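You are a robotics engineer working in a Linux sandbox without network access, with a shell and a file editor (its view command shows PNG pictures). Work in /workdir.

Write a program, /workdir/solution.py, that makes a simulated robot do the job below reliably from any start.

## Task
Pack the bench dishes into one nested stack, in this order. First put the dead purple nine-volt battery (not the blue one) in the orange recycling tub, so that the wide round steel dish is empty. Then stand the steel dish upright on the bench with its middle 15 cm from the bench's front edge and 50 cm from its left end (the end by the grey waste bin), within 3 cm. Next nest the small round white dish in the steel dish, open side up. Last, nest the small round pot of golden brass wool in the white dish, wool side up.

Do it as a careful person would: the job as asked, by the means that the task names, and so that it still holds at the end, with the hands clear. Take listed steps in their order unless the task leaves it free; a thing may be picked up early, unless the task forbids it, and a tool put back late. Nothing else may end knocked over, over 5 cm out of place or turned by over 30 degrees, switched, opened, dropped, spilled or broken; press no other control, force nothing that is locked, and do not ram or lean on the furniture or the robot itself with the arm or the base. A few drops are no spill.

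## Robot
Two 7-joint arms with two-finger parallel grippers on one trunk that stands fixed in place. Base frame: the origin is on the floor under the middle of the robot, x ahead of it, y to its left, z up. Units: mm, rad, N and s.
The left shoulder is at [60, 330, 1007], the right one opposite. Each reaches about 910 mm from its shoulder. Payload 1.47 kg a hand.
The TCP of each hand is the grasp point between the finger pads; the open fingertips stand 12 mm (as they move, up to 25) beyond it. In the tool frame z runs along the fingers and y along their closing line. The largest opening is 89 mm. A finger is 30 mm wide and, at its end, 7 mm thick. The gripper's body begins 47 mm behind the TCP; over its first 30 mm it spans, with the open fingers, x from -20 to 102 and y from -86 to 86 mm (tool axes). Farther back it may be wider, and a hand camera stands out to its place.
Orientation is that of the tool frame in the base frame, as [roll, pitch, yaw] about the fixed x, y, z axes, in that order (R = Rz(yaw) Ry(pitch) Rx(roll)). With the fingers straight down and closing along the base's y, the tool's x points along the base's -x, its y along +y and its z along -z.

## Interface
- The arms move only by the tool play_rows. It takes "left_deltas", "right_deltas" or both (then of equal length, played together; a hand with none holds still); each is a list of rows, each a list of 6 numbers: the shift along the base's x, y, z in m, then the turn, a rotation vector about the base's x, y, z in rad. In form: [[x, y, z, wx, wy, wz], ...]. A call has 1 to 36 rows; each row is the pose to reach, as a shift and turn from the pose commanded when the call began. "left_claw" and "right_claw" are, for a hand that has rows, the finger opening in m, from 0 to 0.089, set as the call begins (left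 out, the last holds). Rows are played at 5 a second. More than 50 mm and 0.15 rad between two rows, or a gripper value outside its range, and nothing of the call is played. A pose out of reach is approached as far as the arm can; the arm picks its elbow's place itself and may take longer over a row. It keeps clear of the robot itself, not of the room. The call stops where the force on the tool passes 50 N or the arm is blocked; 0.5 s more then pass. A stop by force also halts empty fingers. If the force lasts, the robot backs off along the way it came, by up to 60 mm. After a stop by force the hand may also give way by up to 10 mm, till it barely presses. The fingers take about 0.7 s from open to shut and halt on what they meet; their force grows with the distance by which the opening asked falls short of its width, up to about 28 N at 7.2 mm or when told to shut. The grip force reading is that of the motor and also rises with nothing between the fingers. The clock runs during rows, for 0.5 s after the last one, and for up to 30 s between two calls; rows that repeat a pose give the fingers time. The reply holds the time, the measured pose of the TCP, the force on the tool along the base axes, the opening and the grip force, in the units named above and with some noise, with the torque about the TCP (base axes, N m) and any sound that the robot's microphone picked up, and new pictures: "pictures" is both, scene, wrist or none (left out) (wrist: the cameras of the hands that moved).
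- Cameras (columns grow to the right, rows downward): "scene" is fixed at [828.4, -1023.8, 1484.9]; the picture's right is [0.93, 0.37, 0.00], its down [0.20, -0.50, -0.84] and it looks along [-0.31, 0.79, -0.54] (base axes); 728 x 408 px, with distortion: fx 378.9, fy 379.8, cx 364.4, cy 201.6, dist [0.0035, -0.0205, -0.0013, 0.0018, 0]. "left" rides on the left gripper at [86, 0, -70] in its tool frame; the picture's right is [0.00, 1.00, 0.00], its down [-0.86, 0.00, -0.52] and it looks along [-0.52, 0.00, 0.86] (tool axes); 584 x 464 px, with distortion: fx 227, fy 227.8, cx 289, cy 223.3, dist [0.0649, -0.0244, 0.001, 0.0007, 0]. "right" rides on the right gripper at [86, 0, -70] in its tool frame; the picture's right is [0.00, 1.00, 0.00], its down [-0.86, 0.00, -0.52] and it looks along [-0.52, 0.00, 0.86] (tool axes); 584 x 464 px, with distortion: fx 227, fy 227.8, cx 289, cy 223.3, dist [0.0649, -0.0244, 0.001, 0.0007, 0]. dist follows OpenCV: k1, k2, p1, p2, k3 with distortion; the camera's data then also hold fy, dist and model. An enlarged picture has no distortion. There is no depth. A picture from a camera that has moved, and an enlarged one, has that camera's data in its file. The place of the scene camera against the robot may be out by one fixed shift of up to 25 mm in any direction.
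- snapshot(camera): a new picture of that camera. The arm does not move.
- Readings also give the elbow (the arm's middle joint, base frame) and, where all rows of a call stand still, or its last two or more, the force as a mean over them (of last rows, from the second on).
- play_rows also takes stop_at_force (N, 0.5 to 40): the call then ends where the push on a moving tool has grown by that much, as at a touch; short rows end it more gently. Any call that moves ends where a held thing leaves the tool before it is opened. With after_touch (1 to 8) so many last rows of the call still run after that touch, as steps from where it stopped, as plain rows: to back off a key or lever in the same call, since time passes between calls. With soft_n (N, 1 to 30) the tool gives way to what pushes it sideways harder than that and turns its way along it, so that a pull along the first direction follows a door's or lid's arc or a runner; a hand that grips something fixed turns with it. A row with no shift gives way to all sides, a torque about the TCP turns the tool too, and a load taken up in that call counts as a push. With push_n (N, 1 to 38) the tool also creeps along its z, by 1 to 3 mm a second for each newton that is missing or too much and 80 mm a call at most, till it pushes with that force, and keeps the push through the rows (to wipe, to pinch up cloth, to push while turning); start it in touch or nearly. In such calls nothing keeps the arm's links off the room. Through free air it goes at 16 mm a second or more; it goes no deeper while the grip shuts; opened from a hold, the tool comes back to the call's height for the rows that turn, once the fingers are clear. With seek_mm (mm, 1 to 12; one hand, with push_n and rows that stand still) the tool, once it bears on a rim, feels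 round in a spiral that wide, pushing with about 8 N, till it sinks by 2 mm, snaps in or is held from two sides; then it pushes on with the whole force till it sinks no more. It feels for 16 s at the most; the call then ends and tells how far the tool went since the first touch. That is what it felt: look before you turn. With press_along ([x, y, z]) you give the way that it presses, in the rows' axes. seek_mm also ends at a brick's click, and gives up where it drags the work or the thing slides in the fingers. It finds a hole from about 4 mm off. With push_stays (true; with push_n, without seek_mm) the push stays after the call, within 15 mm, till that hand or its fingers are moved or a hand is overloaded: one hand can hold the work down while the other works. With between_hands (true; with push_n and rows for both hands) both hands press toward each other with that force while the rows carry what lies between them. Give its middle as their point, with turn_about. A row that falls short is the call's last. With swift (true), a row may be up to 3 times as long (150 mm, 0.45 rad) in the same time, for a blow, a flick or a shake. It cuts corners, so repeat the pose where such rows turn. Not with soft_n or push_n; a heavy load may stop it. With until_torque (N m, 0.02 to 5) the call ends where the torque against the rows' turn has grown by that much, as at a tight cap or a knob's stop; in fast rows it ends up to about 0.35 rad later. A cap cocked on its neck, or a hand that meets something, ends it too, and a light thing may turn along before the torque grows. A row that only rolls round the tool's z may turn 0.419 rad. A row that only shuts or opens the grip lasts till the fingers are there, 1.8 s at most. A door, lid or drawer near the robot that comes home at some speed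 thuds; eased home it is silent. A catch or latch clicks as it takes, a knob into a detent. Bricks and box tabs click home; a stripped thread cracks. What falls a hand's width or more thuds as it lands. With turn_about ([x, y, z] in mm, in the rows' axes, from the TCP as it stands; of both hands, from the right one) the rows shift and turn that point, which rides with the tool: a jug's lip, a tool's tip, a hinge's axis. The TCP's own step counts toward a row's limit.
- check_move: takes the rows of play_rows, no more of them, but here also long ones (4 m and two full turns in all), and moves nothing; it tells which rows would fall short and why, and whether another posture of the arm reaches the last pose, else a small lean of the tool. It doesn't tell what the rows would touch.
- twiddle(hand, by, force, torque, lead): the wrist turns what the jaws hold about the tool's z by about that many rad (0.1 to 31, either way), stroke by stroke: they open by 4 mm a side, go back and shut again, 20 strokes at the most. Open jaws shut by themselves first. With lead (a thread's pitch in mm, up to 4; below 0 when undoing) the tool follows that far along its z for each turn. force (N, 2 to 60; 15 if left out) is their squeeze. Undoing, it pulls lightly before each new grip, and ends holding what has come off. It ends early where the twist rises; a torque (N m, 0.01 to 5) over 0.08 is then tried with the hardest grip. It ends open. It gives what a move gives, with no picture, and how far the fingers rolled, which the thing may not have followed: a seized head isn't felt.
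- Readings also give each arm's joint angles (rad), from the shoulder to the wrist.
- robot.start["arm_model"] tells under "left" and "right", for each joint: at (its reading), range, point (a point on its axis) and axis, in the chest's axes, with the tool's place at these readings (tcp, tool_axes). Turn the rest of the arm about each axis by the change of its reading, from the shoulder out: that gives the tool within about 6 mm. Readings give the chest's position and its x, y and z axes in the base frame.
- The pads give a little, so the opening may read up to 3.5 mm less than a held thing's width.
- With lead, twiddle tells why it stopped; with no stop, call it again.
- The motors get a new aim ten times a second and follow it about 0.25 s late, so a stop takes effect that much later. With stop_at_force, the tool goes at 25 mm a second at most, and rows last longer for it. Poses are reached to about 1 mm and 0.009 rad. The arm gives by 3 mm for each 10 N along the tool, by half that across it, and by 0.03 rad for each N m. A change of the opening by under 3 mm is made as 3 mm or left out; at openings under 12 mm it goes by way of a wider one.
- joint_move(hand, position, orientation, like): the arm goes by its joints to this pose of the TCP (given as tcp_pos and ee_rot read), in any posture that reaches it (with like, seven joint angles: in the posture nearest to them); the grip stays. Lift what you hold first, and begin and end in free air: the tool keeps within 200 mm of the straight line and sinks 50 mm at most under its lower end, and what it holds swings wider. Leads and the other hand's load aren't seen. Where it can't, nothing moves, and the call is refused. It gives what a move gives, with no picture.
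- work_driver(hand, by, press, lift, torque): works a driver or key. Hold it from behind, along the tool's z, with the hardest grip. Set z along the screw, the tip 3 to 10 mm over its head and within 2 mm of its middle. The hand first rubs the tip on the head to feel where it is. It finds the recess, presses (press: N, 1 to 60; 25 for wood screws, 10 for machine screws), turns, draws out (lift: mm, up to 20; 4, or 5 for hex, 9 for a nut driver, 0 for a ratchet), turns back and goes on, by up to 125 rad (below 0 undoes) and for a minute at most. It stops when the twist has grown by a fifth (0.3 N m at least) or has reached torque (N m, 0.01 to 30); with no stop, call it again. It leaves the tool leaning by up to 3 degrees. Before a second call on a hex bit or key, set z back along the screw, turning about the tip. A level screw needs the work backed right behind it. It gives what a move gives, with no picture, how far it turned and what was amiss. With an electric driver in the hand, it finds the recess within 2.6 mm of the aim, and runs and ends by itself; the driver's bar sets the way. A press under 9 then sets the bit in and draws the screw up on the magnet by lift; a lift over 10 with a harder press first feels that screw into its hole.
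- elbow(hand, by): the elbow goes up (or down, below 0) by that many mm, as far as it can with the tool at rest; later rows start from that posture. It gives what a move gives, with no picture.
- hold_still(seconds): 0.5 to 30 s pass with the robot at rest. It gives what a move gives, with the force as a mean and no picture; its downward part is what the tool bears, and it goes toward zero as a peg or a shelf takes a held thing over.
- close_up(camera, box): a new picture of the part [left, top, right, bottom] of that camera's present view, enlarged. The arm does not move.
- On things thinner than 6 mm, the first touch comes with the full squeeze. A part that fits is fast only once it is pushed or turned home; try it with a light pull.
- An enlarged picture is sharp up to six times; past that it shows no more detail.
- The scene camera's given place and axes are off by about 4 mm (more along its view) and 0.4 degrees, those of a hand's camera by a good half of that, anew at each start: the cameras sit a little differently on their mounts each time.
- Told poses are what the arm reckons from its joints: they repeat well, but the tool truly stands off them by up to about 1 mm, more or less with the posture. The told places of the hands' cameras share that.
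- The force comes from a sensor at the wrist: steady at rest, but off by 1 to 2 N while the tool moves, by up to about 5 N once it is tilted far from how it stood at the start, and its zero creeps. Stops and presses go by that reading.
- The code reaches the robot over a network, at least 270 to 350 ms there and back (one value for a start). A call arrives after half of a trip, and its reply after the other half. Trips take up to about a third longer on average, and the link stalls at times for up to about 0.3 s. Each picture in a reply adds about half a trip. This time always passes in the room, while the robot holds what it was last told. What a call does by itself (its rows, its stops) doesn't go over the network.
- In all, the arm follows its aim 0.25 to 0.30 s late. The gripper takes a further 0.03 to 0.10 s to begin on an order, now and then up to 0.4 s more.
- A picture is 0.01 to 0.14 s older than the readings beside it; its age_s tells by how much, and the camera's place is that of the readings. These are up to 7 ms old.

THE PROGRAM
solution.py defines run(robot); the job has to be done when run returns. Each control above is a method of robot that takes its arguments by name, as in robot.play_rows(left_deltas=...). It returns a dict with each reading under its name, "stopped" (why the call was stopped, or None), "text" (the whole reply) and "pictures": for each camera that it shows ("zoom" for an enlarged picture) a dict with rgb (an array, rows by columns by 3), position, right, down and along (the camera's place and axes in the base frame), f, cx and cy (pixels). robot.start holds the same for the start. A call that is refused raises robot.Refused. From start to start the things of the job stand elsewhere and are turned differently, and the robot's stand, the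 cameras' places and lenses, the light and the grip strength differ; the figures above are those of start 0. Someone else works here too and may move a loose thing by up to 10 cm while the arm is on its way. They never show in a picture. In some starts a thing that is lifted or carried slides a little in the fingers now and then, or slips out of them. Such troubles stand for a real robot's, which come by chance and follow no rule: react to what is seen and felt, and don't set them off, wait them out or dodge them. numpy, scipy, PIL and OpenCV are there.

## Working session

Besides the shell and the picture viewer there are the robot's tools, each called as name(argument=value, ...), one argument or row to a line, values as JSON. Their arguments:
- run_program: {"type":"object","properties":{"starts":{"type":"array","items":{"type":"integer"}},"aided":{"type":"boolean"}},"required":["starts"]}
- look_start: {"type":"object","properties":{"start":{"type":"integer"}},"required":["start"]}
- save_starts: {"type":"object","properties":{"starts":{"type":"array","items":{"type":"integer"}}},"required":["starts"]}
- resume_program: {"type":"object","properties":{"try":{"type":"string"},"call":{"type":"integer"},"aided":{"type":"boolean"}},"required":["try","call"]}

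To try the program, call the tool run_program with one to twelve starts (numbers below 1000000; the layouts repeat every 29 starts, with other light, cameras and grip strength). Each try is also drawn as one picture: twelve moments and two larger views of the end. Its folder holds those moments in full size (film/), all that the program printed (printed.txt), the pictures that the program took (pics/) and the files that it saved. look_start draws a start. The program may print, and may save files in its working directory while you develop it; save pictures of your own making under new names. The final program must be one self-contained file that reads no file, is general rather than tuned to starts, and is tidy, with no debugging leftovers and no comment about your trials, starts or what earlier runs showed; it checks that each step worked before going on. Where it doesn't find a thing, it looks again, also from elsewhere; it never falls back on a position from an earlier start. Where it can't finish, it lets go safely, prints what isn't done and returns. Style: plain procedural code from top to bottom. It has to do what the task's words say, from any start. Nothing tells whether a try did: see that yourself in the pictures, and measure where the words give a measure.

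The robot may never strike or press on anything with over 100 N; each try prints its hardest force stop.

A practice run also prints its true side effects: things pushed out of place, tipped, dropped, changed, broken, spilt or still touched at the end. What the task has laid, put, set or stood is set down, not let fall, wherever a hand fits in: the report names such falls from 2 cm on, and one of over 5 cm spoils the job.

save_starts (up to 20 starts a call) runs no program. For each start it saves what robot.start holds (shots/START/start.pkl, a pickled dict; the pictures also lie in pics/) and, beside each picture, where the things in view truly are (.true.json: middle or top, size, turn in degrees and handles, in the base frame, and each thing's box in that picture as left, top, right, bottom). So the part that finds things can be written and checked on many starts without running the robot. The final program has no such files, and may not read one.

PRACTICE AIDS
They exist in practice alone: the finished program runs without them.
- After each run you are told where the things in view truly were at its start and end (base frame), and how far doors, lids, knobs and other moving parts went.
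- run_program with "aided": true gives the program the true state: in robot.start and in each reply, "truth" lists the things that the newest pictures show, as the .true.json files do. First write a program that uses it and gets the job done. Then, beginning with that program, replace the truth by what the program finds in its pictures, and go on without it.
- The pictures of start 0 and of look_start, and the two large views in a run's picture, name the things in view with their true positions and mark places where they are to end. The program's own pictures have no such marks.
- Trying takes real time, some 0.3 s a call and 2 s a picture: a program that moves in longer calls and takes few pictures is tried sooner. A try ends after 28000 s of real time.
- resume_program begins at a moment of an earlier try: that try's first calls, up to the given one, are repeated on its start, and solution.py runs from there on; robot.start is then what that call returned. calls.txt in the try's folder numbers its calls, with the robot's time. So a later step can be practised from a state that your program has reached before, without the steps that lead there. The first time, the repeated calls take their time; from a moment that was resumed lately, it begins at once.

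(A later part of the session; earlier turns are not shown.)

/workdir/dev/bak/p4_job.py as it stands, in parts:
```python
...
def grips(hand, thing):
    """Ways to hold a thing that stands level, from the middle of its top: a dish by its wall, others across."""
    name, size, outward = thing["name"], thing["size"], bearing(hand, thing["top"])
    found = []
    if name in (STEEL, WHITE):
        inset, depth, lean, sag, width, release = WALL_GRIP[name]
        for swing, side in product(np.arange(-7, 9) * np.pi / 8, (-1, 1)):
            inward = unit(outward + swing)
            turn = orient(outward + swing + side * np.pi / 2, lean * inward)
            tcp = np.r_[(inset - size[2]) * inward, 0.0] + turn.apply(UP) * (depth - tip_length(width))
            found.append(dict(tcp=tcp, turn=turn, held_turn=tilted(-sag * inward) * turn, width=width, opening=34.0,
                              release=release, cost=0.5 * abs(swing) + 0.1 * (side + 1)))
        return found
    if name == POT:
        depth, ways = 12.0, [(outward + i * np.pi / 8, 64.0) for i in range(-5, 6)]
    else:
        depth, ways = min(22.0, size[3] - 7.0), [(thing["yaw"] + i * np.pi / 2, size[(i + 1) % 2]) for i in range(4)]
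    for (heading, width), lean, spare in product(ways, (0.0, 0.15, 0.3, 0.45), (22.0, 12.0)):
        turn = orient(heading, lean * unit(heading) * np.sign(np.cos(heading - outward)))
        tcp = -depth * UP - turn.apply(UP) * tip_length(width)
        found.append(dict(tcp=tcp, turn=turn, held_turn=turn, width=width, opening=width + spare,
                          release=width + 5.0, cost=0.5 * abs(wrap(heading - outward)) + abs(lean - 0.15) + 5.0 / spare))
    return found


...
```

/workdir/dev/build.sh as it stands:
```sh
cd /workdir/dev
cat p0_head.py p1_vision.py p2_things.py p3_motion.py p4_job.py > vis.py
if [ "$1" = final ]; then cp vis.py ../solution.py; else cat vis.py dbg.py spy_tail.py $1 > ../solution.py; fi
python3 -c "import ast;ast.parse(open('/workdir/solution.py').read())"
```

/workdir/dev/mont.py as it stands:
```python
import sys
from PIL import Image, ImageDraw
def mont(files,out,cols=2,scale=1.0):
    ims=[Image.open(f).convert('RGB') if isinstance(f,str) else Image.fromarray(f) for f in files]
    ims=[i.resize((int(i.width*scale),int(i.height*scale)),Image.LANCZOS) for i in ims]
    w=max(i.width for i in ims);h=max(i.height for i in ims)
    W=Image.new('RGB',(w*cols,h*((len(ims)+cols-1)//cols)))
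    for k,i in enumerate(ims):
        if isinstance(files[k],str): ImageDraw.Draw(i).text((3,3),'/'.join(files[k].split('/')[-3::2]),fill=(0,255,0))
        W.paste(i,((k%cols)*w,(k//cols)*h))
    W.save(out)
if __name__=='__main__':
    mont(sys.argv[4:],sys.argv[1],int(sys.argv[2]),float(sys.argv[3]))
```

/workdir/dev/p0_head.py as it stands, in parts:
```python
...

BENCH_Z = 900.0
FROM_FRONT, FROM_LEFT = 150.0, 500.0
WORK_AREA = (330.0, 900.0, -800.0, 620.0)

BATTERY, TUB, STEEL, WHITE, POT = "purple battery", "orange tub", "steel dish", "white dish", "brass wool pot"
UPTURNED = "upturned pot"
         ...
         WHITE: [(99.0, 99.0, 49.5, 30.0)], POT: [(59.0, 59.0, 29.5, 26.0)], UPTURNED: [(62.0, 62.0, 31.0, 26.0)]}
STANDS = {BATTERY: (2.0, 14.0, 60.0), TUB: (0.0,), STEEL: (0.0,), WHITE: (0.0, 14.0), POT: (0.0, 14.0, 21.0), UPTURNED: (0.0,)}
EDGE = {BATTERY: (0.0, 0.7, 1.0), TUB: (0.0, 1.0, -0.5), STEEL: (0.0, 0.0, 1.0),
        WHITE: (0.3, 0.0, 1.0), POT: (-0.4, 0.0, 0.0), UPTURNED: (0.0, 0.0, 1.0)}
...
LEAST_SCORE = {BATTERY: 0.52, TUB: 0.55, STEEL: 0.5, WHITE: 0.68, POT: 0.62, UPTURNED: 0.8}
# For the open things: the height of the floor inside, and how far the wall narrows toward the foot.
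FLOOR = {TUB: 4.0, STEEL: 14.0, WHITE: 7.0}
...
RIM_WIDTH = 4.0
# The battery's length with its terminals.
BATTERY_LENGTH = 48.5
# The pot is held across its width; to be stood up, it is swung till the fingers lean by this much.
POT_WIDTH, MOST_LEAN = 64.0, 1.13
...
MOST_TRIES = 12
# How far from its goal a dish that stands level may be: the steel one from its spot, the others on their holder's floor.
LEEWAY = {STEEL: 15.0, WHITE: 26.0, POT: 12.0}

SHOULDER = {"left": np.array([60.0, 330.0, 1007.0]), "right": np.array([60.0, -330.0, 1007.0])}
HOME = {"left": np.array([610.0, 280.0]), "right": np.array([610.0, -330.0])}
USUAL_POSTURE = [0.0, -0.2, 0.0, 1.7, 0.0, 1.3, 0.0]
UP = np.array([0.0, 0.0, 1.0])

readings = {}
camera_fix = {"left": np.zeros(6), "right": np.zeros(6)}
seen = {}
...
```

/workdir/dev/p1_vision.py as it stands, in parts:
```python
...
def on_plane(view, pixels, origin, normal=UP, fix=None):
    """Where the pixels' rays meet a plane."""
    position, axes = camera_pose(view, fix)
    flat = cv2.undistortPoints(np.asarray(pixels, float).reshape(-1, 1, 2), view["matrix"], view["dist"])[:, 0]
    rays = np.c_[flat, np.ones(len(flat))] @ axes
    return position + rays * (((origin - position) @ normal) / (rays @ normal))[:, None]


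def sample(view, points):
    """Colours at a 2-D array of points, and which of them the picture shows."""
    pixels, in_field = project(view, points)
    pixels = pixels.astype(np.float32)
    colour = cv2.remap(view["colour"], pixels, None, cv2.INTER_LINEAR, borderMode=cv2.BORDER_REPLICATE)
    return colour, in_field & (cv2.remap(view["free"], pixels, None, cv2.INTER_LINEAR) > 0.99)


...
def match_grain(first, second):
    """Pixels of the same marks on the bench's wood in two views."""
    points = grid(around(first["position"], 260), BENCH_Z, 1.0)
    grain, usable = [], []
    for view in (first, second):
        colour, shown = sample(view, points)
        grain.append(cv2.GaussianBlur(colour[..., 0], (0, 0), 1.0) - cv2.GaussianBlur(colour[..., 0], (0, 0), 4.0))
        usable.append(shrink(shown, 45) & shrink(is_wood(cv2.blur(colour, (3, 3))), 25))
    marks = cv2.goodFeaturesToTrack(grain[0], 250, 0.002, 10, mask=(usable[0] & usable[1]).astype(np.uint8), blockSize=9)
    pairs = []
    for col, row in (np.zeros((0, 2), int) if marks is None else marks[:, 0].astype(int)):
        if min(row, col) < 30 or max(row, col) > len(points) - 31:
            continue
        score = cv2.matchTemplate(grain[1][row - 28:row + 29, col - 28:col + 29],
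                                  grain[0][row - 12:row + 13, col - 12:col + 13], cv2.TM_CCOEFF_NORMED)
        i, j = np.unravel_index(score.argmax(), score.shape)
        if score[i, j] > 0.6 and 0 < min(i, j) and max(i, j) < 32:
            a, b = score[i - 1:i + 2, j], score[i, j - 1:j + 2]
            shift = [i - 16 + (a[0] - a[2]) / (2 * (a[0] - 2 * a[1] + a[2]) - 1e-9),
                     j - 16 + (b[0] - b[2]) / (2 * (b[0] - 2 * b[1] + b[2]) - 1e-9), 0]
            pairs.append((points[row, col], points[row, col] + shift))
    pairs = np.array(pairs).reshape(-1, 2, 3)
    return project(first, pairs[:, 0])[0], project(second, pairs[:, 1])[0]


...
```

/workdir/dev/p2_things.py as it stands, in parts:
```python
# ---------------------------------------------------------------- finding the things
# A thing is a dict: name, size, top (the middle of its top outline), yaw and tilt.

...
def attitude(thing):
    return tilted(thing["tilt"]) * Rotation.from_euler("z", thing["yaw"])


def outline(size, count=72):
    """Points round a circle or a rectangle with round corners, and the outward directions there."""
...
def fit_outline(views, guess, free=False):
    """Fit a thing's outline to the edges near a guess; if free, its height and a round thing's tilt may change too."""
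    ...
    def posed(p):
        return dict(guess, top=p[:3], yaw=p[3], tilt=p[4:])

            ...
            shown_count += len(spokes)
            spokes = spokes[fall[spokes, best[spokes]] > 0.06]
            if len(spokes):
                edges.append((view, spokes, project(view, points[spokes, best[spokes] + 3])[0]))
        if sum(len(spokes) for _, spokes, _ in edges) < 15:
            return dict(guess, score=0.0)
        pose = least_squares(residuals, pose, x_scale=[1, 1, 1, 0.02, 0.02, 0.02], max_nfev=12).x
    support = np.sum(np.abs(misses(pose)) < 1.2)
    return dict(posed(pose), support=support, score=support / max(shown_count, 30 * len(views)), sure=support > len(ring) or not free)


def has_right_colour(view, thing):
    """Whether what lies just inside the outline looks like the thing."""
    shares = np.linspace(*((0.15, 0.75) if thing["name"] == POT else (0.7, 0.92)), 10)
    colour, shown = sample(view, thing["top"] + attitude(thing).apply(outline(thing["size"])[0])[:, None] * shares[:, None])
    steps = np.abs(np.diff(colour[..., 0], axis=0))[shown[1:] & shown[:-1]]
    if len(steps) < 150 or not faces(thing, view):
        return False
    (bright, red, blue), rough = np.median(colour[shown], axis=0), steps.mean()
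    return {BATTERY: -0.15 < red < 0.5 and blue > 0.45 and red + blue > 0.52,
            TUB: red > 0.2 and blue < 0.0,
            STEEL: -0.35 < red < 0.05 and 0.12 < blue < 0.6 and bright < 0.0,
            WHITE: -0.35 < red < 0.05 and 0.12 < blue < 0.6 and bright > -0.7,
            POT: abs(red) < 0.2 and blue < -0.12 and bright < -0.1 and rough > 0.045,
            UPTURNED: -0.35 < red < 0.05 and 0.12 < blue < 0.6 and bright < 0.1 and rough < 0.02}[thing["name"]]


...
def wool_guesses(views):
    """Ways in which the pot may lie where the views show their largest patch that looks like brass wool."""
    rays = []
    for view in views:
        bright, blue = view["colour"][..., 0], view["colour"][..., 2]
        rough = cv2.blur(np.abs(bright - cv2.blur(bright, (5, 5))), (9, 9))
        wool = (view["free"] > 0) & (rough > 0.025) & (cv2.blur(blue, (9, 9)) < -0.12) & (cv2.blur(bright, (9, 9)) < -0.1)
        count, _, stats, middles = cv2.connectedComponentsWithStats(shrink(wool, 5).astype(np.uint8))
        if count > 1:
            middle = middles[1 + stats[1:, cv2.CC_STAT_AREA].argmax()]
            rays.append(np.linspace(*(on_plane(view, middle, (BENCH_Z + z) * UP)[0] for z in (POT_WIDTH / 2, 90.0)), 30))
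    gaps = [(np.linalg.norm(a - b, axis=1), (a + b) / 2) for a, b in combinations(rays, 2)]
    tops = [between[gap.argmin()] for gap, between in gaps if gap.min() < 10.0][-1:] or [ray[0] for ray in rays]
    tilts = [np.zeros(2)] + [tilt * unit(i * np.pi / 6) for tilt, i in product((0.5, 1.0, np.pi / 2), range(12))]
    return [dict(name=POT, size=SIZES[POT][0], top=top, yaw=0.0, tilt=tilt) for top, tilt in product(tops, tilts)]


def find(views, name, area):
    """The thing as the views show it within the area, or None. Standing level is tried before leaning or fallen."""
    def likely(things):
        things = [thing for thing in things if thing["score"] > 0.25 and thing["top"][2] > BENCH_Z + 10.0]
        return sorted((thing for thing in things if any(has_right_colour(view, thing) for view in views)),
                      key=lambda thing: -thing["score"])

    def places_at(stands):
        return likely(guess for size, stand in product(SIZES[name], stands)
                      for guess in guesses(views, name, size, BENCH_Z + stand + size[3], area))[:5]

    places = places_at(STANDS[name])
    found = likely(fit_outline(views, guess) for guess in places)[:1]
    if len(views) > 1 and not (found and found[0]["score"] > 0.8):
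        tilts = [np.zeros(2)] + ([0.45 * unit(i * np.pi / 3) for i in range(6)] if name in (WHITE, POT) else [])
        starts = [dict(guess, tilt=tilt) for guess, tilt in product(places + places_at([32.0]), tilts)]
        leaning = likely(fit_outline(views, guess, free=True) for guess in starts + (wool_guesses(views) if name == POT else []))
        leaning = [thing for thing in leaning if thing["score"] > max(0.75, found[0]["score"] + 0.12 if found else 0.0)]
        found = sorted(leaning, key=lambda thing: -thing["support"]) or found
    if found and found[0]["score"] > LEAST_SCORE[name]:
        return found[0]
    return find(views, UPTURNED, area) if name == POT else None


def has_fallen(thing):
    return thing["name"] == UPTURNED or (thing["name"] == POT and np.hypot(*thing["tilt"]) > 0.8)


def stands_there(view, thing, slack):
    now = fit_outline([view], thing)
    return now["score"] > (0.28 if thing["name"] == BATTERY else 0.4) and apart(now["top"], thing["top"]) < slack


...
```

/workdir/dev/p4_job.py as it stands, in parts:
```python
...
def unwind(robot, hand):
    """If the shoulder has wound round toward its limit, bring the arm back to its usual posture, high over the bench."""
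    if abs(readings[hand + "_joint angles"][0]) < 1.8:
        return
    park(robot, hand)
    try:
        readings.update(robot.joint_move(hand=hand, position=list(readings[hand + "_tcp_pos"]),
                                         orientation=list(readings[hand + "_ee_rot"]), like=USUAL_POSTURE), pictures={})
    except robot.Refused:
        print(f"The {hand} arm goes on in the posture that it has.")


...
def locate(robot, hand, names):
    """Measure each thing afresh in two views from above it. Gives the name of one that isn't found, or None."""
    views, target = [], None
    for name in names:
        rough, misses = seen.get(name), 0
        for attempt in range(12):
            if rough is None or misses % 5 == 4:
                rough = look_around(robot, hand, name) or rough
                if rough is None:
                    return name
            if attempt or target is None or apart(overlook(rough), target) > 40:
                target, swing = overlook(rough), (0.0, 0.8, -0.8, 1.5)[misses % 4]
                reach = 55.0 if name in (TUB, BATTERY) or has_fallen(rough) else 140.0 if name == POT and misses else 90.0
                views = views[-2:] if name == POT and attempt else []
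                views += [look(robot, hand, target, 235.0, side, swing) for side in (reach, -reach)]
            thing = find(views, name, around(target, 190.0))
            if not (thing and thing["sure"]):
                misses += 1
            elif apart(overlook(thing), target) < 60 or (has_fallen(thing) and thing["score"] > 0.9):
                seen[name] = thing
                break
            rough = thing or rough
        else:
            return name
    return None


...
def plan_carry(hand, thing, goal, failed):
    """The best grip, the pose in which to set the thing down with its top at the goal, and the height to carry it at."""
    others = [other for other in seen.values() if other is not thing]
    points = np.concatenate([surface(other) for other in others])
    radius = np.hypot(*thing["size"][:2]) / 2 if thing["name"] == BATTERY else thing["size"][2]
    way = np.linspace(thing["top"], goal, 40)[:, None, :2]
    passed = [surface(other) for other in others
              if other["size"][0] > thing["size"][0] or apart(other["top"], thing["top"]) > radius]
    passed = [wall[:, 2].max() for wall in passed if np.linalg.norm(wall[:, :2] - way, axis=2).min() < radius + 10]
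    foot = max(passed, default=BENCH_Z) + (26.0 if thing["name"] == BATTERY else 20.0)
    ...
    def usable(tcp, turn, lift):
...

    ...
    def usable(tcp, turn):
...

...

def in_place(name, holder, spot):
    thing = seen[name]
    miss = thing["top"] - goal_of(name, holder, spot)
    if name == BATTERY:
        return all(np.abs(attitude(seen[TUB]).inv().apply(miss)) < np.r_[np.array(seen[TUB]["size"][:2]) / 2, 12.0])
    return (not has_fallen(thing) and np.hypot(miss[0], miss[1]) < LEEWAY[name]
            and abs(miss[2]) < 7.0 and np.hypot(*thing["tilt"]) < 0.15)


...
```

```bash
cd /workdir/dev && python3 - <<'E'
def sub(f,pairs):
    s=open(f).read()
    for a,b in pairs:
        assert s.count(a)==1,(f,a,s.count(a))
        s=s.replace(a,b)
    open(f,'w').write(s)
sub('p0_head.py',[
('''STANDS = {BATTERY: (2.0, 14.0, 60.0), TUB: (0.0,), STEEL: (0.0,), WHITE: (0.0, 14.0), POT: (0.0, 14.0, 21.0), UPTURNED: (0.0,)}''',
 '''STANDS = {BATTERY: (2.0, 14.0, 60.0), TUB: (0.0,), STEEL: (0.0,),
          WHITE: (0.0, 14.0), POT: (0.0, 14.0, 21.0), UPTURNED: (0.0,)}'''),
('''# How far from its goal a dish that stands level may be: the steel one from its spot, the others on their holder's floor.''',
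 '''# How far a level dish may stand from its goal: the steel one from its spot, the others from their holder's middle.'''),
('''# For the open things: the height of the floor inside, and how far the wall narrows toward the foot.''',
 '''# For the open things: the height of the floor inside, how far the wall narrows toward the foot, and the rim's width.'''),
('''# The battery's length with its terminals.
''','''# The battery's whole length, with its terminals.
'''),
('''readings = {}
''','''# The robot's newest readings, the correction of each hand camera's mount, and each thing as it was last seen.
readings = {}
'''),
('''SHOULDER = {''','''# The arms: their shoulders, the places on the bench that they wait over, and their joint angles there.
SHOULDER = {'''),
('''USUAL_POSTURE = [0.0, -0.2, 0.0, 1.7, 0.0, 1.3, 0.0]
UP = np.array([0.0, 0.0, 1.0])
''','''USUAL_POSTURE = [0.0, -0.2, 0.0, 1.7, 0.0, 1.3, 0.0]
'''),
('''BENCH_Z = 900.0
''','''UP = np.array([0.0, 0.0, 1.0])
BENCH_Z = 900.0
'''),
('''WORK_AREA = (330.0, 900.0, -800.0, 620.0)
''','''# The least and greatest x, then y, of the area in which things are looked for.
WORK_AREA = (330.0, 900.0, -800.0, 620.0)
'''),
])
sub('p1_vision.py',[
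('''    marks = cv2.goodFeaturesToTrack(grain[0], 250, 0.002, 10, mask=(usable[0] & usable[1]).astype(np.uint8), blockSize=9)''',
 '''    in_both = (usable[0] & usable[1]).astype(np.uint8)
    marks = cv2.goodFeaturesToTrack(grain[0], 250, 0.002, 10, mask=in_both, blockSize=9)'''),
])
sub('p2_things.py',[
('''# A thing is a dict: name, size, top (the middle of its top outline), yaw and tilt.''',
 '''# A thing is a dict: name, size, top (the middle of its top outline), yaw and tilt. A fit adds support (how many
# points of the outline lie on edges), score (their share) and sure (whether they suffice to act on).'''),
('''    return dict(posed(pose), support=support, score=support / max(shown_count, 30 * len(views)), sure=support > len(ring) or not free)''',
 '''    return dict(posed(pose), support=support, score=support / max(shown_count, 30 * len(views)),
                sure=support > len(ring) or not free)'''),
('''    colour, shown = sample(view, thing["top"] + attitude(thing).apply(outline(thing["size"])[0])[:, None] * shares[:, None])''',
 '''    ring = attitude(thing).apply(outline(thing["size"])[0])
    colour, shown = sample(view, thing["top"] + ring[:, None] * shares[:, None])'''),
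('''        wool = (view["free"] > 0) & (rough > 0.025) & (cv2.blur(blue, (9, 9)) < -0.12) & (cv2.blur(bright, (9, 9)) < -0.1)
''','''        golden = (cv2.blur(blue, (9, 9)) < -0.12) & (cv2.blur(bright, (9, 9)) < -0.1)
        wool = (view["free"] > 0) & (rough > 0.025) & golden
'''),
('''            rays.append(np.linspace(*(on_plane(view, middle, (BENCH_Z + z) * UP)[0] for z in (POT_WIDTH / 2, 90.0)), 30))''',
 '''            low, high = (on_plane(view, middle, (BENCH_Z + z) * UP)[0] for z in (POT_WIDTH / 2, 90.0))
            rays.append(np.linspace(low, high, 30))'''),
('''        leaning = likely(fit_outline(views, guess, free=True) for guess in starts + (wool_guesses(views) if name == POT else []))''',
 '''        if name == POT:
            starts += wool_guesses(views)
        leaning = likely(fit_outline(views, guess, free=True) for guess in starts)'''),
('''def stands_there(view, thing, slack):
''','''def stands_there(view, thing, slack):
    """Whether the view shows the thing within the slack of where it was seen."""
'''),
])
sub('p4_job.py',[
('''    """If the shoulder has wound round toward its limit, bring the arm back to its usual posture, high over the bench."""''',
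 '''    """If the shoulder has wound round toward its limit, bring the arm back to its usual posture, high up."""'''),
('''                reach = 55.0 if name in (TUB, BATTERY) or has_fallen(rough) else 140.0 if name == POT and misses else 90.0
''','''                steep = name in (TUB, BATTERY) or has_fallen(rough)
                reach = 55.0 if steep else 140.0 if name == POT and misses else 90.0
'''),
('''    """The best grip, the pose in which to set the thing down with its top at the goal, and the height to carry it at."""''',
 '''    """The best grip, the pose that sets the thing down with its top at the goal, and the height to carry it at."""'''),
('''def in_place(name, holder, spot):
''','''def in_place(name, holder, spot):
    """Whether the thing was last seen where, and as, it is to end."""
'''),
])
E
sh build.sh final && awk 'length>120' ../solution.py; sed -n 1,62p ../solution.py; wc -l ../solution.py; grep -n "open(\|pickle\|truth" ../solution.py
```

```text
"""Pack the bench dishes into one nested stack.

The left hand puts the purple battery in the orange tub and stands the steel dish on its
measured spot; the right hand nests the white dish in it and the brass-wool pot in that.
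Everything is found with the hand cameras. Lengths are in mm and angles in rad, in the base frame.
"""
from itertools import combinations, product

import cv2
import numpy as np
from scipy.optimize import least_squares
from scipy.spatial.transform import Rotation

UP = np.array([0.0, 0.0, 1.0])
BENCH_Z = 900.0
FROM_FRONT, FROM_LEFT = 150.0, 500.0
# The least and greatest x, then y, of the area in which things are looked for.
WORK_AREA = (330.0, 900.0, -800.0, 620.0)

BATTERY, TUB, STEEL, WHITE, POT = "purple battery", "orange tub", "steel dish", "white dish", "brass wool pot"
UPTURNED = "upturned pot"
# For each thing: its size in each way that it can lie (length, width and corner radius of its top
# outline, and its height), the heights over the bench at which it can stand, and the mix of
# (brightness, red, blue) that falls off outward at that outline.
SIZES = {BATTERY: [(26.0, 17.0, 2.0, 44.0), (44.0, 26.0, 2.0, 17.0), (44.0, 17.0, 2.0, 26.0)],
         TUB: [(87.0, 67.0, 7.0, 60.0)], STEEL: [(149.0, 149.0, 74.5, 41.0)],
         WHITE: [(99.0, 99.0, 49.5, 30.0)], POT: [(59.0, 59.0, 29.5, 26.0)], UPTURNED: [(62.0, 62.0, 31.0, 26.0)]}
STANDS = {BATTERY: (2.0, 14.0, 60.0), TUB: (0.0,), STEEL: (0.0,),
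          WHITE: (0.0, 14.0), POT: (0.0, 14.0, 21.0), UPTURNED: (0.0,)}
EDGE = {BATTERY: (0.0, 0.7, 1.0), TUB: (0.0, 1.0, -0.5), STEEL: (0.0, 0.0, 1.0),
        WHITE: (0.3, 0.0, 1.0), POT: (-0.4, 0.0, 0.0), UPTURNED: (0.0, 0.0, 1.0)}
# How much of its outline has to lie on edges for a thing to count as found.
LEAST_SCORE = {BATTERY: 0.52, TUB: 0.55, STEEL: 0.5, WHITE: 0.68, POT: 0.62, UPTURNED: 0.8}
# For the open things: the height of the floor inside, how far the wall narrows toward the foot, and the rim's width.
FLOOR = {TUB: 4.0, STEEL: 14.0, WHITE: 7.0}
TAPER = {TUB: 3.0, STEEL: 12.0, WHITE: 14.0}
RIM_WIDTH = 4.0
# The battery's whole length, with its terminals.
BATTERY_LENGTH = 48.5
# The pot is held across its width; to be stood up, it is swung till the fingers lean by this much.
POT_WIDTH, MOST_LEAN = 64.0, 1.13
# A dish is held by its wall: how far inside the rim, how deep, how far the fingers lean in, how far
# the dish sags once it hangs, the wall's thickness and the opening that lets it go.
WALL_GRIP = {STEEL: (3.0, 20.0, 0.3, 0.08, 5.0, 24.0), WHITE: (1.8, 14.0, 0.4, 0.0, 7.0, 15.0)}

# The steps in their order: what is moved, what it goes into, and by which hand.
STEPS = [(BATTERY, TUB, "left"), (STEEL, None, "left"), (WHITE, STEEL, "right"), (POT, WHITE, "right")]
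MOST_TRIES = 12
# How far a level dish may stand from its goal: the steel one from its spot, the others from their holder's middle.
LEEWAY = {STEEL: 15.0, WHITE: 26.0, POT: 12.0}

# The arms: their shoulders, the places on the bench that they wait over, and their joint angles there.
SHOULDER = {"left": np.array([60.0, 330.0, 1007.0]), "right": np.array([60.0, -330.0, 1007.0])}
HOME = {"left": np.array([610.0, 280.0]), "right": np.array([610.0, -330.0])}
USUAL_POSTURE = [0.0, -0.2, 0.0, 1.7, 0.0, 1.3, 0.0]

# The robot's newest readings, the correction of each hand camera's mount, and each thing as it was last seen.
readings = {}
camera_fix = {"left": np.zeros(6), "right": np.zeros(6)}
seen = {}


938 ../solution.py
```

run_program(
  starts=[1001,1002,1003,1004,1005,1006,1007,1008,1009,1010,1011,1012],
)

```text
start 1001: the program ran to its end; ended at 110 s after 27 calls; force stops 0; side effects: none; picture: runs/019_start1001/film.png
truly, at the start (base frame, mm): nine volt battery middle [540.0, 160.0, 938.0], turned -90.0 degrees; battery recycling tub middle [519.0, 396.0, 930.0], turned 41.0 degrees; parts dish middle [540.0, 160.0, 921.0], turned -90.0 degrees; bare bench front top [540.0, -120.0, 900.0], turned -90.0 degrees; oil dish middle [492.0, -205.0, 916.0], turned 53.0 degrees; brass wool pot middle [621.0, -524.0, 913.0], turned 24.0 degrees; nine volt battery middle [710.0, 35.0, 924.0], turned -90.0 degrees; spare pickup middle [730.0, 100.0, 908.0], turned -82.0 degrees; grimy bridge cover middle [725.0, 200.0, 908.0], turned -78.0 degrees
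truly, at the end (base frame, mm): nine volt battery middle [540.0, 160.0, 938.0], turned -90.0 degrees; battery recycling tub middle [519.0, 396.0, 930.0], turned 41.0 degrees; parts dish middle [540.0, 160.0, 921.0], turned -90.0 degrees; bare bench front top [540.0, -120.0, 900.0], turned -90.0 degrees; oil dish middle [492.0, -205.0, 916.0], turned 53.0 degrees; brass wool pot middle [621.0, -524.0, 913.0], turned 24.0 degrees; solder spool middle [720.0, -330.0, 917.0], turned -150.0 degrees; grimy bridge cover middle [725.0, 200.0, 908.0], turned -78.0 degrees; wiring block middle [730.0, -235.0, 916.0], turned -90.0 degrees; rusty screw middle [801.0, 265.0, 903.0], turned -90.0 degrees; spare pickup middle [730.0, 100.0, 908.0], turned -82.0 degrees; rusty screw middle [810.0, 253.0, 903.0], turned -70.0 degrees; grimy knob middle [800.0, 170.0, 910.0], turned -90.0 degrees; black probe lead middle [755.0, -152.0, 903.0]; nine volt battery middle [710.0, 35.0, 924.0], turned -90.0 degrees; iron cord middle [755.0, -529.0, 906.0]
truly, parts that move: cleaner start button slides from 0 (shut) to 3 (open) mm: -0 at the start, -0 to -0 on the way, -0 at the end; ultrasonic cleaner lid turns from 0 (shut) to 98 (open) degrees: -0 at the start, -0 to -0 on the way, -0 at the end; heat dial turns from 0 (shut) to 240 (open) degrees: 0 at the start, 0 to 0 on the way, 0 at the end; soldering station switch turns from -22 (shut) to 22 (open) degrees: -22 at the start, -22 to -22 on the way, -22 at the end
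Stopped because the orange tub wasn't found. Not done:
- the purple battery in the orange tub
- the steel dish on its spot
- the white dish in the steel dish
- the brass wool pot in the white dish

start 1002: the program ran to its end; ended at 270 s after 87 calls; force stops 0; side effects: none; picture: runs/019_start1002/film.png
truly, at the start (base frame, mm): nine volt battery middle [590.0, 160.0, 938.0], turned -90.0 degrees; battery recycling tub middle [671.0, 336.0, 930.0], turned 67.0 degrees; parts dish middle [590.0, 160.0, 921.0], turned -90.0 degrees; bare bench front top [590.0, -120.0, 900.0], turned -90.0 degrees; oil dish middle [544.0, -316.0, 916.0], turned 74.0 degrees; brass wool pot middle [587.0, -536.0, 913.0], turned 153.0 degrees
truly, at the end (base frame, mm): nine volt battery middle [672.0, 336.0, 928.0], turned -106.0 degrees; battery recycling tub middle [671.0, 336.0, 930.0], turned 67.0 degrees; parts dish middle [596.0, -27.0, 921.0], turned -86.0 degrees; bare bench front top [590.0, -120.0, 900.0], turned -90.0 degrees; oil dish middle [595.0, -25.0, 930.0], turned 74.0 degrees; brass wool pot middle [596.0, -25.0, 934.0], turned 150.0 degrees; solder spool middle [770.0, -330.0, 917.0], turned -150.0 degrees; grimy bridge cover middle [775.0, 200.0, 908.0], turned -78.0 degrees; wiring block middle [780.0, -235.0, 916.0], turned -90.0 degrees; spare pickup middle [780.0, 100.0, 908.0], turned -82.0 degrees; rusty screw middle [851.0, 265.0, 903.0], turned -90.0 degrees; nine volt battery middle [760.0, 35.0, 924.0], turned -90.0 degrees; black probe lead middle [805.0, -152.0, 903.0]; rusty screw middle [860.0, 253.0, 903.0], turned -70.0 degrees; grimy knob middle [850.0, 170.0, 910.0], turned -90.0 degrees; iron cord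 middle [805.0, -529.0, 906.0]
truly, parts that move: cleaner start button slides from 0 (shut) to 3 (open) mm: -0 at the start, -0 to -0 on the way, -0 at the end; heat dial turns from 0 (shut) to 240 (open) degrees: 0 at the start, 0 to 0 on the way, 0 at the end; soldering station switch turns from -22 (shut) to 22 (open) degrees: -22 at the start, -22 to -22 on the way, -22 at the end; ultrasonic cleaner lid turns from 0 (shut) to 98 (open) degrees: -0 at the start, -0 to -0 on the way, -0 at the end
Done: the battery is in the tub, and the three dishes stand nested on their spot.

start 1003: the program ran to its end; ended at 226 s after 72 calls; force stops 0; side effects: none; picture: runs/019_start1003/film.png
truly, at the start (base frame, mm): nine volt battery middle [540.0, 110.0, 938.0], turned -90.0 degrees; battery recycling tub middle [511.0, 249.0, 930.0], turned 2.0 degrees; parts dish middle [540.0, 110.0, 921.0], turned -90.0 degrees; bare bench front top [540.0, -170.0, 900.0], turned -90.0 degrees; oil dish middle [520.0, -271.0, 916.0], turned 64.0 degrees; brass wool pot middle [508.0, -432.0, 913.0], turned -42.0 degrees; nine volt battery middle [710.0, -15.0, 924.0], turned -90.0 degrees
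truly, at the end (base frame, mm): nine volt battery middle [511.0, 249.0, 928.0], turned -91.0 degrees; battery recycling tub middle [511.0, 249.0, 930.0], turned 2.0 degrees; parts dish middle [545.0, -79.0, 921.0], turned -89.0 degrees; bare bench front top [540.0, -170.0, 900.0], turned -90.0 degrees; oil dish middle [545.0, -81.0, 930.0], turned 63.0 degrees; brass wool pot middle [545.0, -81.0, 934.0], turned -40.0 degrees; solder spool middle [720.0, -380.0, 917.0], turned -150.0 degrees; wiring block middle [730.0, -285.0, 916.0], turned -90.0 degrees; grimy bridge cover middle [725.0, 150.0, 908.0], turned -78.0 degrees; black probe lead middle [755.0, -202.0, 903.0]; spare pickup middle [730.0, 50.0, 908.0], turned -82.0 degrees; grimy knob middle [800.0, 120.0, 910.0], turned -90.0 degrees; red probe lead middle [753.0, -106.0, 903.0]; iron cord middle [755.0, -579.0, 906.0]; nine volt battery middle [710.0, -15.0, 924.0], turned -90.0 degrees; soldering iron middle [919.0, -468.0, 943.0], turned -90.0 degrees
truly, parts that move: cleaner start button slides from 0 (shut) to 3 (open) mm: -0 at the start, -0 to -0 on the way, -0 at the end; heat dial turns from 0 (shut) to 240 (open) degrees: 0 at the start, 0 to 0 on the way, 0 at the end
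Done: the battery is in the tub, and the three dishes stand nested on their spot.

start 1004: the program ran to its end; ended at 232 s after 75 calls; force stops 0; side effects: none; picture: runs/019_start1004/film.png
truly, at the start (base frame, mm): nine volt battery middle [540.0, 160.0, 938.0], turned -90.0 degrees; battery recycling tub middle [583.0, 316.0, 930.0], turned 76.0 degrees; parts dish middle [540.0, 160.0, 921.0], turned -90.0 degrees; bare bench front top [540.0, -120.0, 900.0], turned -90.0 degrees; oil dish middle [515.0, -220.0, 916.0], turned 85.0 degrees; brass wool pot middle [501.0, -549.0, 913.0], turned -32.0 degrees; nine volt battery middle [710.0, 35.0, 924.0], turned -90.0 degrees
truly, at the end (base frame, mm): battery recycling tub middle [583.0, 316.0, 930.0], turned 76.0 degrees; parts dish middle [548.0, -23.0, 921.0], turned -86.0 degrees; bare bench front top [540.0, -120.0, 900.0], turned -90.0 degrees; oil dish middle [548.0, -21.0, 930.0], turned 85.0 degrees; brass wool pot middle [549.0, -21.0, 934.0], turned -33.0 degrees; solder spool middle [720.0, -330.0, 917.0], turned -150.0 degrees; grimy bridge cover middle [725.0, 200.0, 908.0], turned -78.0 degrees; wiring block middle [730.0, -235.0, 916.0], turned -90.0 degrees; spare pickup middle [730.0, 100.0, 908.0], turned -82.0 degrees; grimy knob middle [800.0, 170.0, 910.0], turned -90.0 degrees; black probe lead middle [755.0, -152.0, 903.0]; nine volt battery middle [710.0, 35.0, 924.0], turned -90.0 degrees; iron cord middle [755.0, -529.0, 906.0]; soldering iron middle [919.0, -418.0, 943.0], turned -90.0 degrees; red probe lead middle [753.0, -55.0, 903.0]
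truly, parts that move: cleaner start button slides from 0 (shut) to 3 (open) mm: -0 at the start, -0 to -0 on the way, -0 at the end; ultrasonic cleaner lid turns from 0 (shut) to 98 (open) degrees: -0 at the start, -0 to -0 on the way, -0 at the end; heat dial turns from 0 (shut) to 240 (open) degrees: 0 at the start, 0 to 0 on the way, 0 at the end; soldering station switch turns from -22 (shut) to 22 (open) degrees: -22 at the start, -22 to -22 on the way, -22 at the end; fume fan switch turns from -22 (shut) to 22 (open) degrees: -22 at the start, -22 to -22 on the way, -22 at the end
Done: the battery is in the tub, and the three dishes stand nested on their spot.

start 1005: the program ran to its end; ended at 302 s after 104 calls; force stops 0; side effects: none; picture: runs/019_start1005/film.png
truly, at the start (base frame, mm): nine volt battery middle [640.0, 210.0, 938.0], turned -90.0 degrees; battery recycling tub middle [637.0, 448.0, 930.0], turned 161.0 degrees; parts dish middle [640.0, 210.0, 921.0], turned -90.0 degrees; bare bench front top [640.0, -70.0, 900.0], turned -90.0 degrees; oil dish middle [583.0, -170.0, 916.0], turned -92.0 degrees; brass wool pot middle [702.0, -173.0, 913.0], turned 165.0 degrees
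truly, at the end (base frame, mm): battery recycling tub middle [637.0, 448.0, 930.0], turned 161.0 degrees; parts dish middle [645.0, 24.0, 921.0], turned -86.0 degrees; bare bench front top [640.0, -70.0, 900.0], turned -90.0 degrees; oil dish middle [642.0, 25.0, 930.0], turned -91.0 degrees; brass wool pot middle [642.0, 25.0, 934.0], turned 166.0 degrees; solder spool middle [820.0, -280.0, 917.0], turned -150.0 degrees; grimy bridge cover middle [825.0, 250.0, 908.0], turned -78.0 degrees; spare pickup middle [830.0, 150.0, 908.0], turned -82.0 degrees; wiring block middle [830.0, -185.0, 916.0], turned -90.0 degrees; nine volt battery middle [810.0, 85.0, 924.0], turned -90.0 degrees; iron cord middle [855.0, -479.0, 906.0]; grimy knob middle [900.0, 220.0, 910.0], turned -90.0 degrees
truly, parts that move: cleaner start button slides from 0 (shut) to 3 (open) mm: -0 at the start, -0 to -0 on the way, -0 at the end; heat dial turns from 0 (shut) to 240 (open) degrees: 0 at the start, 0 to 0 on the way, 0 at the end; soldering station switch turns from -22 (shut) to 22 (open) degrees: -22 at the start, -22 to -22 on the way, -22 at the end; meter dial turns from 0 (shut) to 100 (open) degrees: 0 at the start, 0 to 0 on the way, 0 at the end
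Done: the battery is in the tub, and the three dishes stand nested on their spot.

start 1006: the program ran to its end; ended at 236 s after 75 calls; force stops 0; side effects: none; picture: runs/019_start1006/film.png
truly, at the start (base frame, mm): nine volt battery middle [540.0, 160.0, 938.0], turned -90.0 degrees; battery recycling tub middle [450.0, 326.0, 930.0], turned -126.0 degrees; parts dish middle [540.0, 160.0, 921.0], turned -90.0 degrees; bare bench front top [540.0, -120.0, 900.0], turned -90.0 degrees; oil dish middle [512.0, -202.0, 916.0], turned -141.0 degrees; brass wool pot middle [456.0, -422.0, 913.0], turned -52.0 degrees
truly, at the end (base frame, mm): nine volt battery middle [451.0, 325.0, 928.0], turned -120.0 degrees; battery recycling tub middle [450.0, 326.0, 930.0], turned -126.0 degrees; parts dish middle [547.0, -28.0, 921.0], turned -89.0 degrees; bare bench front top [540.0, -120.0, 900.0], turned -90.0 degrees; oil dish middle [544.0, -27.0, 930.0], turned -139.0 degrees; brass wool pot middle [544.0, -27.0, 934.0], turned -52.0 degrees; solder spool middle [720.0, -330.0, 917.0], turned -150.0 degrees; grimy bridge cover middle [725.0, 200.0, 908.0], turned -78.0 degrees; wiring block middle [730.0, -235.0, 916.0], turned -90.0 degrees; rusty screw middle [801.0, 265.0, 903.0], turned -90.0 degrees; spare pickup middle [730.0, 100.0, 908.0], turned -82.0 degrees; rusty screw middle [810.0, 253.0, 903.0], turned -70.0 degrees; grimy knob middle [800.0, 170.0, 910.0], turned -90.0 degrees; black probe lead middle [755.0, -152.0, 903.0]; nine volt battery middle [710.0, 35.0, 924.0], turned -90.0 degrees; iron cord middle [755.0, -529.0, 906.0]
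truly, parts that move: cleaner start button slides from 0 (shut) to 3 (open) mm: -0 at the start, -0 to -0 on the way, -0 at the end; ultrasonic cleaner lid turns from 0 (shut) to 98 (open) degrees: -0 at the start, -0 to -0 on the way, -0 at the end; heat dial turns from 0 (shut) to 240 (open) degrees: 0 at the start, 0 to 0 on the way, 0 at the end; soldering station switch turns from -22 (shut) to 22 (open) degrees: -22 at the start, -22 to -22 on the way, -22 at the end
Done: the battery is in the tub, and the three dishes stand nested on their spot.

start 1007: the program ran to its end; ended at 343 s after 116 calls; force stops 0; side effects: none; picture: runs/019_start1007/film.png
truly, at the start (base frame, mm): nine volt battery middle [590.0, 160.0, 938.0], turned -90.0 degrees; battery recycling tub middle [489.0, 396.0, 930.0], turned 66.0 degrees; parts dish middle [590.0, 160.0, 921.0], turned -90.0 degrees; bare bench front top [590.0, -120.0, 900.0], turned -90.0 degrees; oil dish middle [550.0, -183.0, 916.0], turned -83.0 degrees; brass wool pot middle [534.0, -426.0, 913.0], turned -24.0 degrees
truly, at the end (base frame, mm): nine volt battery middle [489.0, 395.0, 917.0], turned -14.0 degrees; battery recycling tub middle [489.0, 396.0, 930.0], turned 66.0 degrees; parts dish middle [595.0, -28.0, 921.0], turned -89.0 degrees; bare bench front top [590.0, -120.0, 900.0], turned -90.0 degrees; oil dish middle [593.0, -31.0, 930.0], turned -84.0 degrees; brass wool pot middle [593.0, -30.0, 934.0], turned -25.0 degrees; solder spool middle [770.0, -330.0, 917.0], turned -150.0 degrees; grimy bridge cover middle [775.0, 200.0, 908.0], turned -78.0 degrees; wiring block middle [780.0, -235.0, 916.0], turned -90.0 degrees; spare pickup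 middle [780.0, 100.0, 908.0], turned -82.0 degrees; rusty screw middle [851.0, 265.0, 903.0], turned -90.0 degrees; black probe lead middle [805.0, -152.0, 903.0]; rusty screw middle [860.0, 253.0, 903.0], turned -70.0 degrees; nine volt battery middle [760.0, 35.0, 924.0], turned -90.0 degrees; grimy knob middle [850.0, 170.0, 910.0], turned -90.0 degrees; iron cord middle [805.0, -529.0, 906.0]
truly, parts that move: cleaner start button slides from 0 (shut) to 3 (open) mm: -0 at the start, -0 to -0 on the way, -0 at the end; heat dial turns from 0 (shut) to 240 (open) degrees: 0 at the start, 0 to 0 on the way, 0 at the end; soldering station switch turns from -22 (shut) to 22 (open) degrees: -22 at the start, -22 to -22 on the way, -22 at the end
Done: the battery is in the tub, and the three dishes stand nested on their spot.

start 1008: the program ran to its end; ended at 255 s after 78 calls; force stops 0; side effects: none; picture: runs/019_start1008/film.png
truly, at the start (base frame, mm): nine volt battery middle [590.0, 160.0, 938.0], turned -90.0 degrees; battery recycling tub middle [505.0, 417.0, 930.0], turned -9.0 degrees; parts dish middle [590.0, 160.0, 921.0], turned -90.0 degrees; bare bench front top [590.0, -120.0, 900.0], turned -90.0 degrees; oil dish middle [518.0, -242.0, 916.0], turned 70.0 degrees; brass wool pot middle [541.0, -480.0, 913.0], turned 5.0 degrees
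truly, at the end (base frame, mm): nine volt battery middle [504.0, 419.0, 928.0], turned -16.0 degrees; battery recycling tub middle [505.0, 417.0, 930.0], turned -9.0 degrees; parts dish middle [594.0, -29.0, 921.0], turned -86.0 degrees; bare bench front top [590.0, -120.0, 900.0], turned -90.0 degrees; oil dish middle [595.0, -31.0, 930.0], turned 72.0 degrees; brass wool pot middle [595.0, -31.0, 934.0], turned 6.0 degrees; solder spool middle [770.0, -330.0, 917.0], turned -150.0 degrees; grimy bridge cover middle [775.0, 200.0, 908.0], turned -78.0 degrees; wiring block middle [780.0, -235.0, 916.0], turned -90.0 degrees; spare pickup middle [780.0, 100.0, 908.0], turned -82.0 degrees; nine volt battery middle [760.0, 35.0, 924.0], turned -90.0 degrees; rusty screw middle [860.0, 253.0, 903.0], turned -70.0 degrees; black probe lead middle [805.0, -152.0, 903.0]; grimy knob middle [850.0, 170.0, 910.0], turned -90.0 degrees; iron cord middle [805.0, -529.0, 906.0]
truly, parts that move: cleaner start button slides from 0 (shut) to 3 (open) mm: -0 at the start, -0 to -0 on the way, -0 at the end; heat dial turns from 0 (shut) to 240 (open) degrees: 0 at the start, 0 to 0 on the way, 0 at the end; soldering station switch turns from -22 (shut) to 22 (open) degrees: -22 at the start, -22 to -22 on the way, -22 at the end; ultrasonic cleaner lid turns from 0 (shut) to 98 (open) degrees: -0 at the start, -0 to -0 on the way, -0 at the end; meter dial turns from 0 (shut) to 100 (open) degrees: 0 at the start, 0 to 0 on the way, 0 at the end
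Done: the battery is in the tub, and the three dishes stand nested on their spot.

start 1009: the program ran to its end; ended at 224 s after 70 calls; force stops 0; side effects: none; picture: runs/019_start1009/film.png
truly, at the start (base frame, mm): nine volt battery middle [590.0, 160.0, 938.0], turned -90.0 degrees; battery recycling tub middle [553.0, 404.0, 930.0], turned 50.0 degrees; parts dish middle [590.0, 160.0, 921.0], turned -90.0 degrees; bare bench front top [590.0, -120.0, 900.0], turned -90.0 degrees; oil dish middle [526.0, -186.0, 916.0], turned 10.0 degrees; brass wool pot middle [555.0, -330.0, 913.0], turned 50.0 degrees
truly, at the end (base frame, mm): nine volt battery middle [553.0, 404.0, 928.0], turned -135.0 degrees; battery recycling tub middle [553.0, 404.0, 930.0], turned 50.0 degrees; parts dish middle [596.0, -31.0, 921.0], turned -89.0 degrees; bare bench front top [590.0, -120.0, 900.0], turned -90.0 degrees; oil dish middle [594.0, -32.0, 930.0], turned 11.0 degrees; brass wool pot middle [594.0, -32.0, 934.0], turned 49.0 degrees; solder spool middle [770.0, -330.0, 917.0], turned -150.0 degrees; grimy bridge cover middle [775.0, 200.0, 908.0], turned -78.0 degrees; wiring block middle [780.0, -235.0, 916.0], turned -90.0 degrees; spare pickup middle [780.0, 100.0, 908.0], turned -82.0 degrees; rusty screw middle [851.0, 265.0, 903.0], turned -90.0 degrees; black probe lead middle [805.0, -152.0, 903.0]; nine volt battery middle [760.0, 35.0, 924.0], turned -90.0 degrees; rusty screw middle [860.0, 253.0, 903.0], turned -70.0 degrees; grimy knob middle [850.0, 170.0, 910.0], turned -90.0 degrees; iron cord middle [805.0, -529.0, 906.0]
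truly, parts that move: cleaner start button slides from 0 (shut) to 3 (open) mm: -0 at the start, -0 to -0 on the way, -0 at the end; heat dial turns from 0 (shut) to 240 (open) degrees: 0 at the start, 0 to 0 on the way, 0 at the end; soldering station switch turns from -22 (shut) to 22 (open) degrees: -22 at the start, -22 to -22 on the way, -22 at the end; meter dial turns from 0 (shut) to 100 (open) degrees: 0 at the start, 0 to 0 on the way, 0 at the end
Done: the battery is in the tub, and the three dishes stand nested on their spot.

start 1010: the program ran to its end; ended at 275 s after 89 calls; force stops 0; side effects: none; picture: runs/019_start1010/film.png
truly, at the start (base frame, mm): nine volt battery middle [590.0, 110.0, 938.0], turned -90.0 degrees; battery recycling tub middle [713.0, 258.0, 930.0], turned 68.0 degrees; parts dish middle [590.0, 110.0, 921.0], turned -90.0 degrees; bare bench front top [590.0, -170.0, 900.0], turned -90.0 degrees; oil dish middle [563.0, -364.0, 916.0], turned -122.0 degrees; brass wool pot middle [598.0, -506.0, 913.0], turned 131.0 degrees
truly, at the end (base frame, mm): nine volt battery middle [714.0, 257.0, 928.0], turned -105.0 degrees; battery recycling tub middle [713.0, 258.0, 930.0], turned 68.0 degrees; parts dish middle [598.0, -81.0, 921.0], turned -80.0 degrees; bare bench front top [590.0, -170.0, 900.0], turned -90.0 degrees; oil dish middle [595.0, -82.0, 930.0], turned -121.0 degrees; brass wool pot middle [595.0, -82.0, 934.0], turned 128.0 degrees; solder spool middle [770.0, -380.0, 917.0], turned -150.0 degrees; wiring block middle [780.0, -285.0, 916.0], turned -90.0 degrees; grimy bridge cover middle [775.0, 150.0, 908.0], turned -78.0 degrees; black probe lead middle [805.0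, -202.0, 903.0]; spare pickup middle [780.0, 50.0, 908.0], turned -82.0 degrees; grimy knob middle [850.0, 120.0, 910.0], turned -90.0 degrees; red probe lead middle [803.0, -106.0, 903.0]; nine volt battery middle [760.0, -15.0, 924.0], turned -90.0 degrees; iron cord middle [805.0, -579.0, 906.0]
truly, parts that move: cleaner start button slides from 0 (shut) to 3 (open) mm: -0 at the start, -0 to -0 on the way, -0 at the end; heat dial turns from 0 (shut) to 240 (open) degrees: 0 at the start, 0 to 0 on the way, 0 at the end; meter dial turns from 0 (shut) to 100 (open) degrees: 0 at the start, 0 to 0 on the way, 0 at the end; soldering station switch turns from -22 (shut) to 22 (open) degrees: -22 at the start, -22 to -22 on the way, -22 at the end
Done: the battery is in the tub, and the three dishes stand nested on their spot.

start 1011: the program ran to its end; ended at 222 s after 70 calls; force stops 0; side effects: none; picture: runs/019_start1011/film.png
truly, at the start (base frame, mm): nine volt battery middle [640.0, 110.0, 938.0], turned -90.0 degrees; battery recycling tub middle [528.0, 288.0, 930.0], turned 70.0 degrees; parts dish middle [640.0, 110.0, 921.0], turned -90.0 degrees; bare bench front top [640.0, -170.0, 900.0], turned -90.0 degrees; oil dish middle [575.0, -248.0, 916.0], turned 144.0 degrees; brass wool pot middle [578.0, -545.0, 913.0], turned 124.0 degrees
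truly, at the end (base frame, mm): nine volt battery middle [528.0, 288.0, 928.0], turned -105.0 degrees; battery recycling tub middle [528.0, 288.0, 930.0], turned 70.0 degrees; parts dish middle [644.0, -80.0, 921.0], turned -89.0 degrees; bare bench front top [640.0, -170.0, 900.0], turned -90.0 degrees; oil dish middle [641.0, -83.0, 930.0], turned 142.0 degrees; brass wool pot middle [642.0, -83.0, 934.0], turned 125.0 degrees; solder spool middle [820.0, -380.0, 917.0], turned -150.0 degrees; wiring block middle [830.0, -285.0, 916.0], turned -90.0 degrees; grimy bridge cover middle [825.0, 150.0, 908.0], turned -78.0 degrees; black probe lead middle [855.0, -202.0, 903.0]
truly, parts that move: cleaner start button slides from 0 (shut) to 3 (open) mm: -0 at the start, -0 to -0 on the way, -0 at the end; heat dial turns from 0 (shut) to 240 (open) degrees: 0 at the start, 0 to 0 on the way, 0 at the end; meter dial turns from 0 (shut) to 100 (open) degrees: 0 at the start, 0 to 0 on the way, 0 at the end; soldering station switch turns from -22 (shut) to 22 (open) degrees: -22 at the start, -22 to -22 on the way, -22 at the end
Done: the battery is in the tub, and the three dishes stand nested on their spot.

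start 1012: the program ran to its end; ended at 249 s after 81 calls; force stops 0; side effects: none; picture: runs/019_start1012/film.png
truly, at the start (base frame, mm): nine volt battery middle [640.0, 110.0, 938.0], turned -90.0 degrees; battery recycling tub middle [701.0, 331.0, 930.0], turned 98.0 degrees; parts dish middle [640.0, 110.0, 921.0], turned -90.0 degrees; bare bench front top [640.0, -170.0, 900.0], turned -90.0 degrees; oil dish middle [583.0, -363.0, 916.0], turned 133.0 degrees; brass wool pot middle [715.0, -391.0, 913.0], turned 3.0 degrees
truly, at the end (base frame, mm): battery recycling tub middle [701.0, 331.0, 930.0], turned 98.0 degrees; parts dish middle [645.0, -80.0, 921.0], turned -90.0 degrees; bare bench front top [640.0, -170.0, 900.0], turned -90.0 degrees; oil dish middle [642.0, -84.0, 930.0], turned 133.0 degrees; brass wool pot middle [641.0, -83.0, 934.0], turned 3.0 degrees; solder spool middle [820.0, -380.0, 917.0], turned -150.0 degrees; wiring block middle [830.0, -285.0, 916.0], turned -90.0 degrees; grimy bridge cover middle [825.0, 150.0, 908.0], turned -78.0 degrees; black probe lead middle [855.0, -202.0, 903.0]
truly, parts that move: cleaner start button slides from 0 (shut) to 3 (open) mm: -0 at the start, -0 to -0 on the way, -0 at the end; heat dial turns from 0 (shut) to 240 (open) degrees: 0 at the start, 0 to 0 on the way, 0 at the end; ultrasonic cleaner lid turns from 0 (shut) to 98 (open) degrees: -0 at the start, -0 to -0 on the way, -0 at the end; meter dial turns from 0 (shut) to 100 (open) degrees: 0 at the start, 0 to 0 on the way, 0 at the end; soldering station switch turns from -22 (shut) to 22 (open) degrees: -22 at the start, -22 to -22 on the way, -22 at the end; fume fan switch turns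 from -22 (shut) to 22 (open) degrees: -22 at the start, -22 to -22 on the way, -22 at the end
Done: the battery is in the tub, and the three dishes stand nested on their spot.
```

```bash
cd /workdir && ls runs/019_start1001/pics | head -60 | tr '\n' ' '; cat runs/019_start1001/pics/$(ls runs/019_start1001/pics | grep json | sed -n 5p); python3 - <<'E'
import sys,glob,cv2; sys.path.insert(0,'/workdir/dev')
from mont import mont
fs=sorted(glob.glob('/workdir/runs/019_start1001/pics/*left*.png'))+sorted(glob.glob('/workdir/runs/019_start1001/pics/*left*.jpg'))
ims=[cv2.imread(f)[...,::-1].copy() for f in fs[1:7]]
mont(ims,'/tmp/a.png',3,.9)
E
```

```text
000_left.json 000_left.png 000_right.json 000_right.png 000_scene.json 000_scene.png 003_left.json 003_left.png 005_left.json 005_left.png 006_left.json 006_left.png 008_left.json 008_left.png 011_right.json 011_right.png 012_right.json 012_right.png 014_right.json 014_right.png 015_right.json 015_right.png 019_left.json 019_left.png 020_left.json 020_left.png 021_left.json 021_left.png 023_left.json 023_left.png 024_left.json 024_left.png 026_left.json 026_left.png 027_left.json 027_left.png 029_left.json 029_left.png 030_left.json 030_left.png 032_left.json 032_left.png 033_left.json 033_left.png 035_left.json 035_left.png {"position": [549.5, 281.1, 1160.3], "right": [-0.9999, 0.0178, -0.0033], "down": [0.0164, 0.97, 0.2425], "along": [0.0074, 0.2423, -0.9702], "f": 227.0, "cx": 289.0, "cy": 223.3, "fy": 227.8, "dist": [0.0649, -0.0244, 0.001, 0.0007, 0], "model": "radial", "age_s": 0.04}
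```

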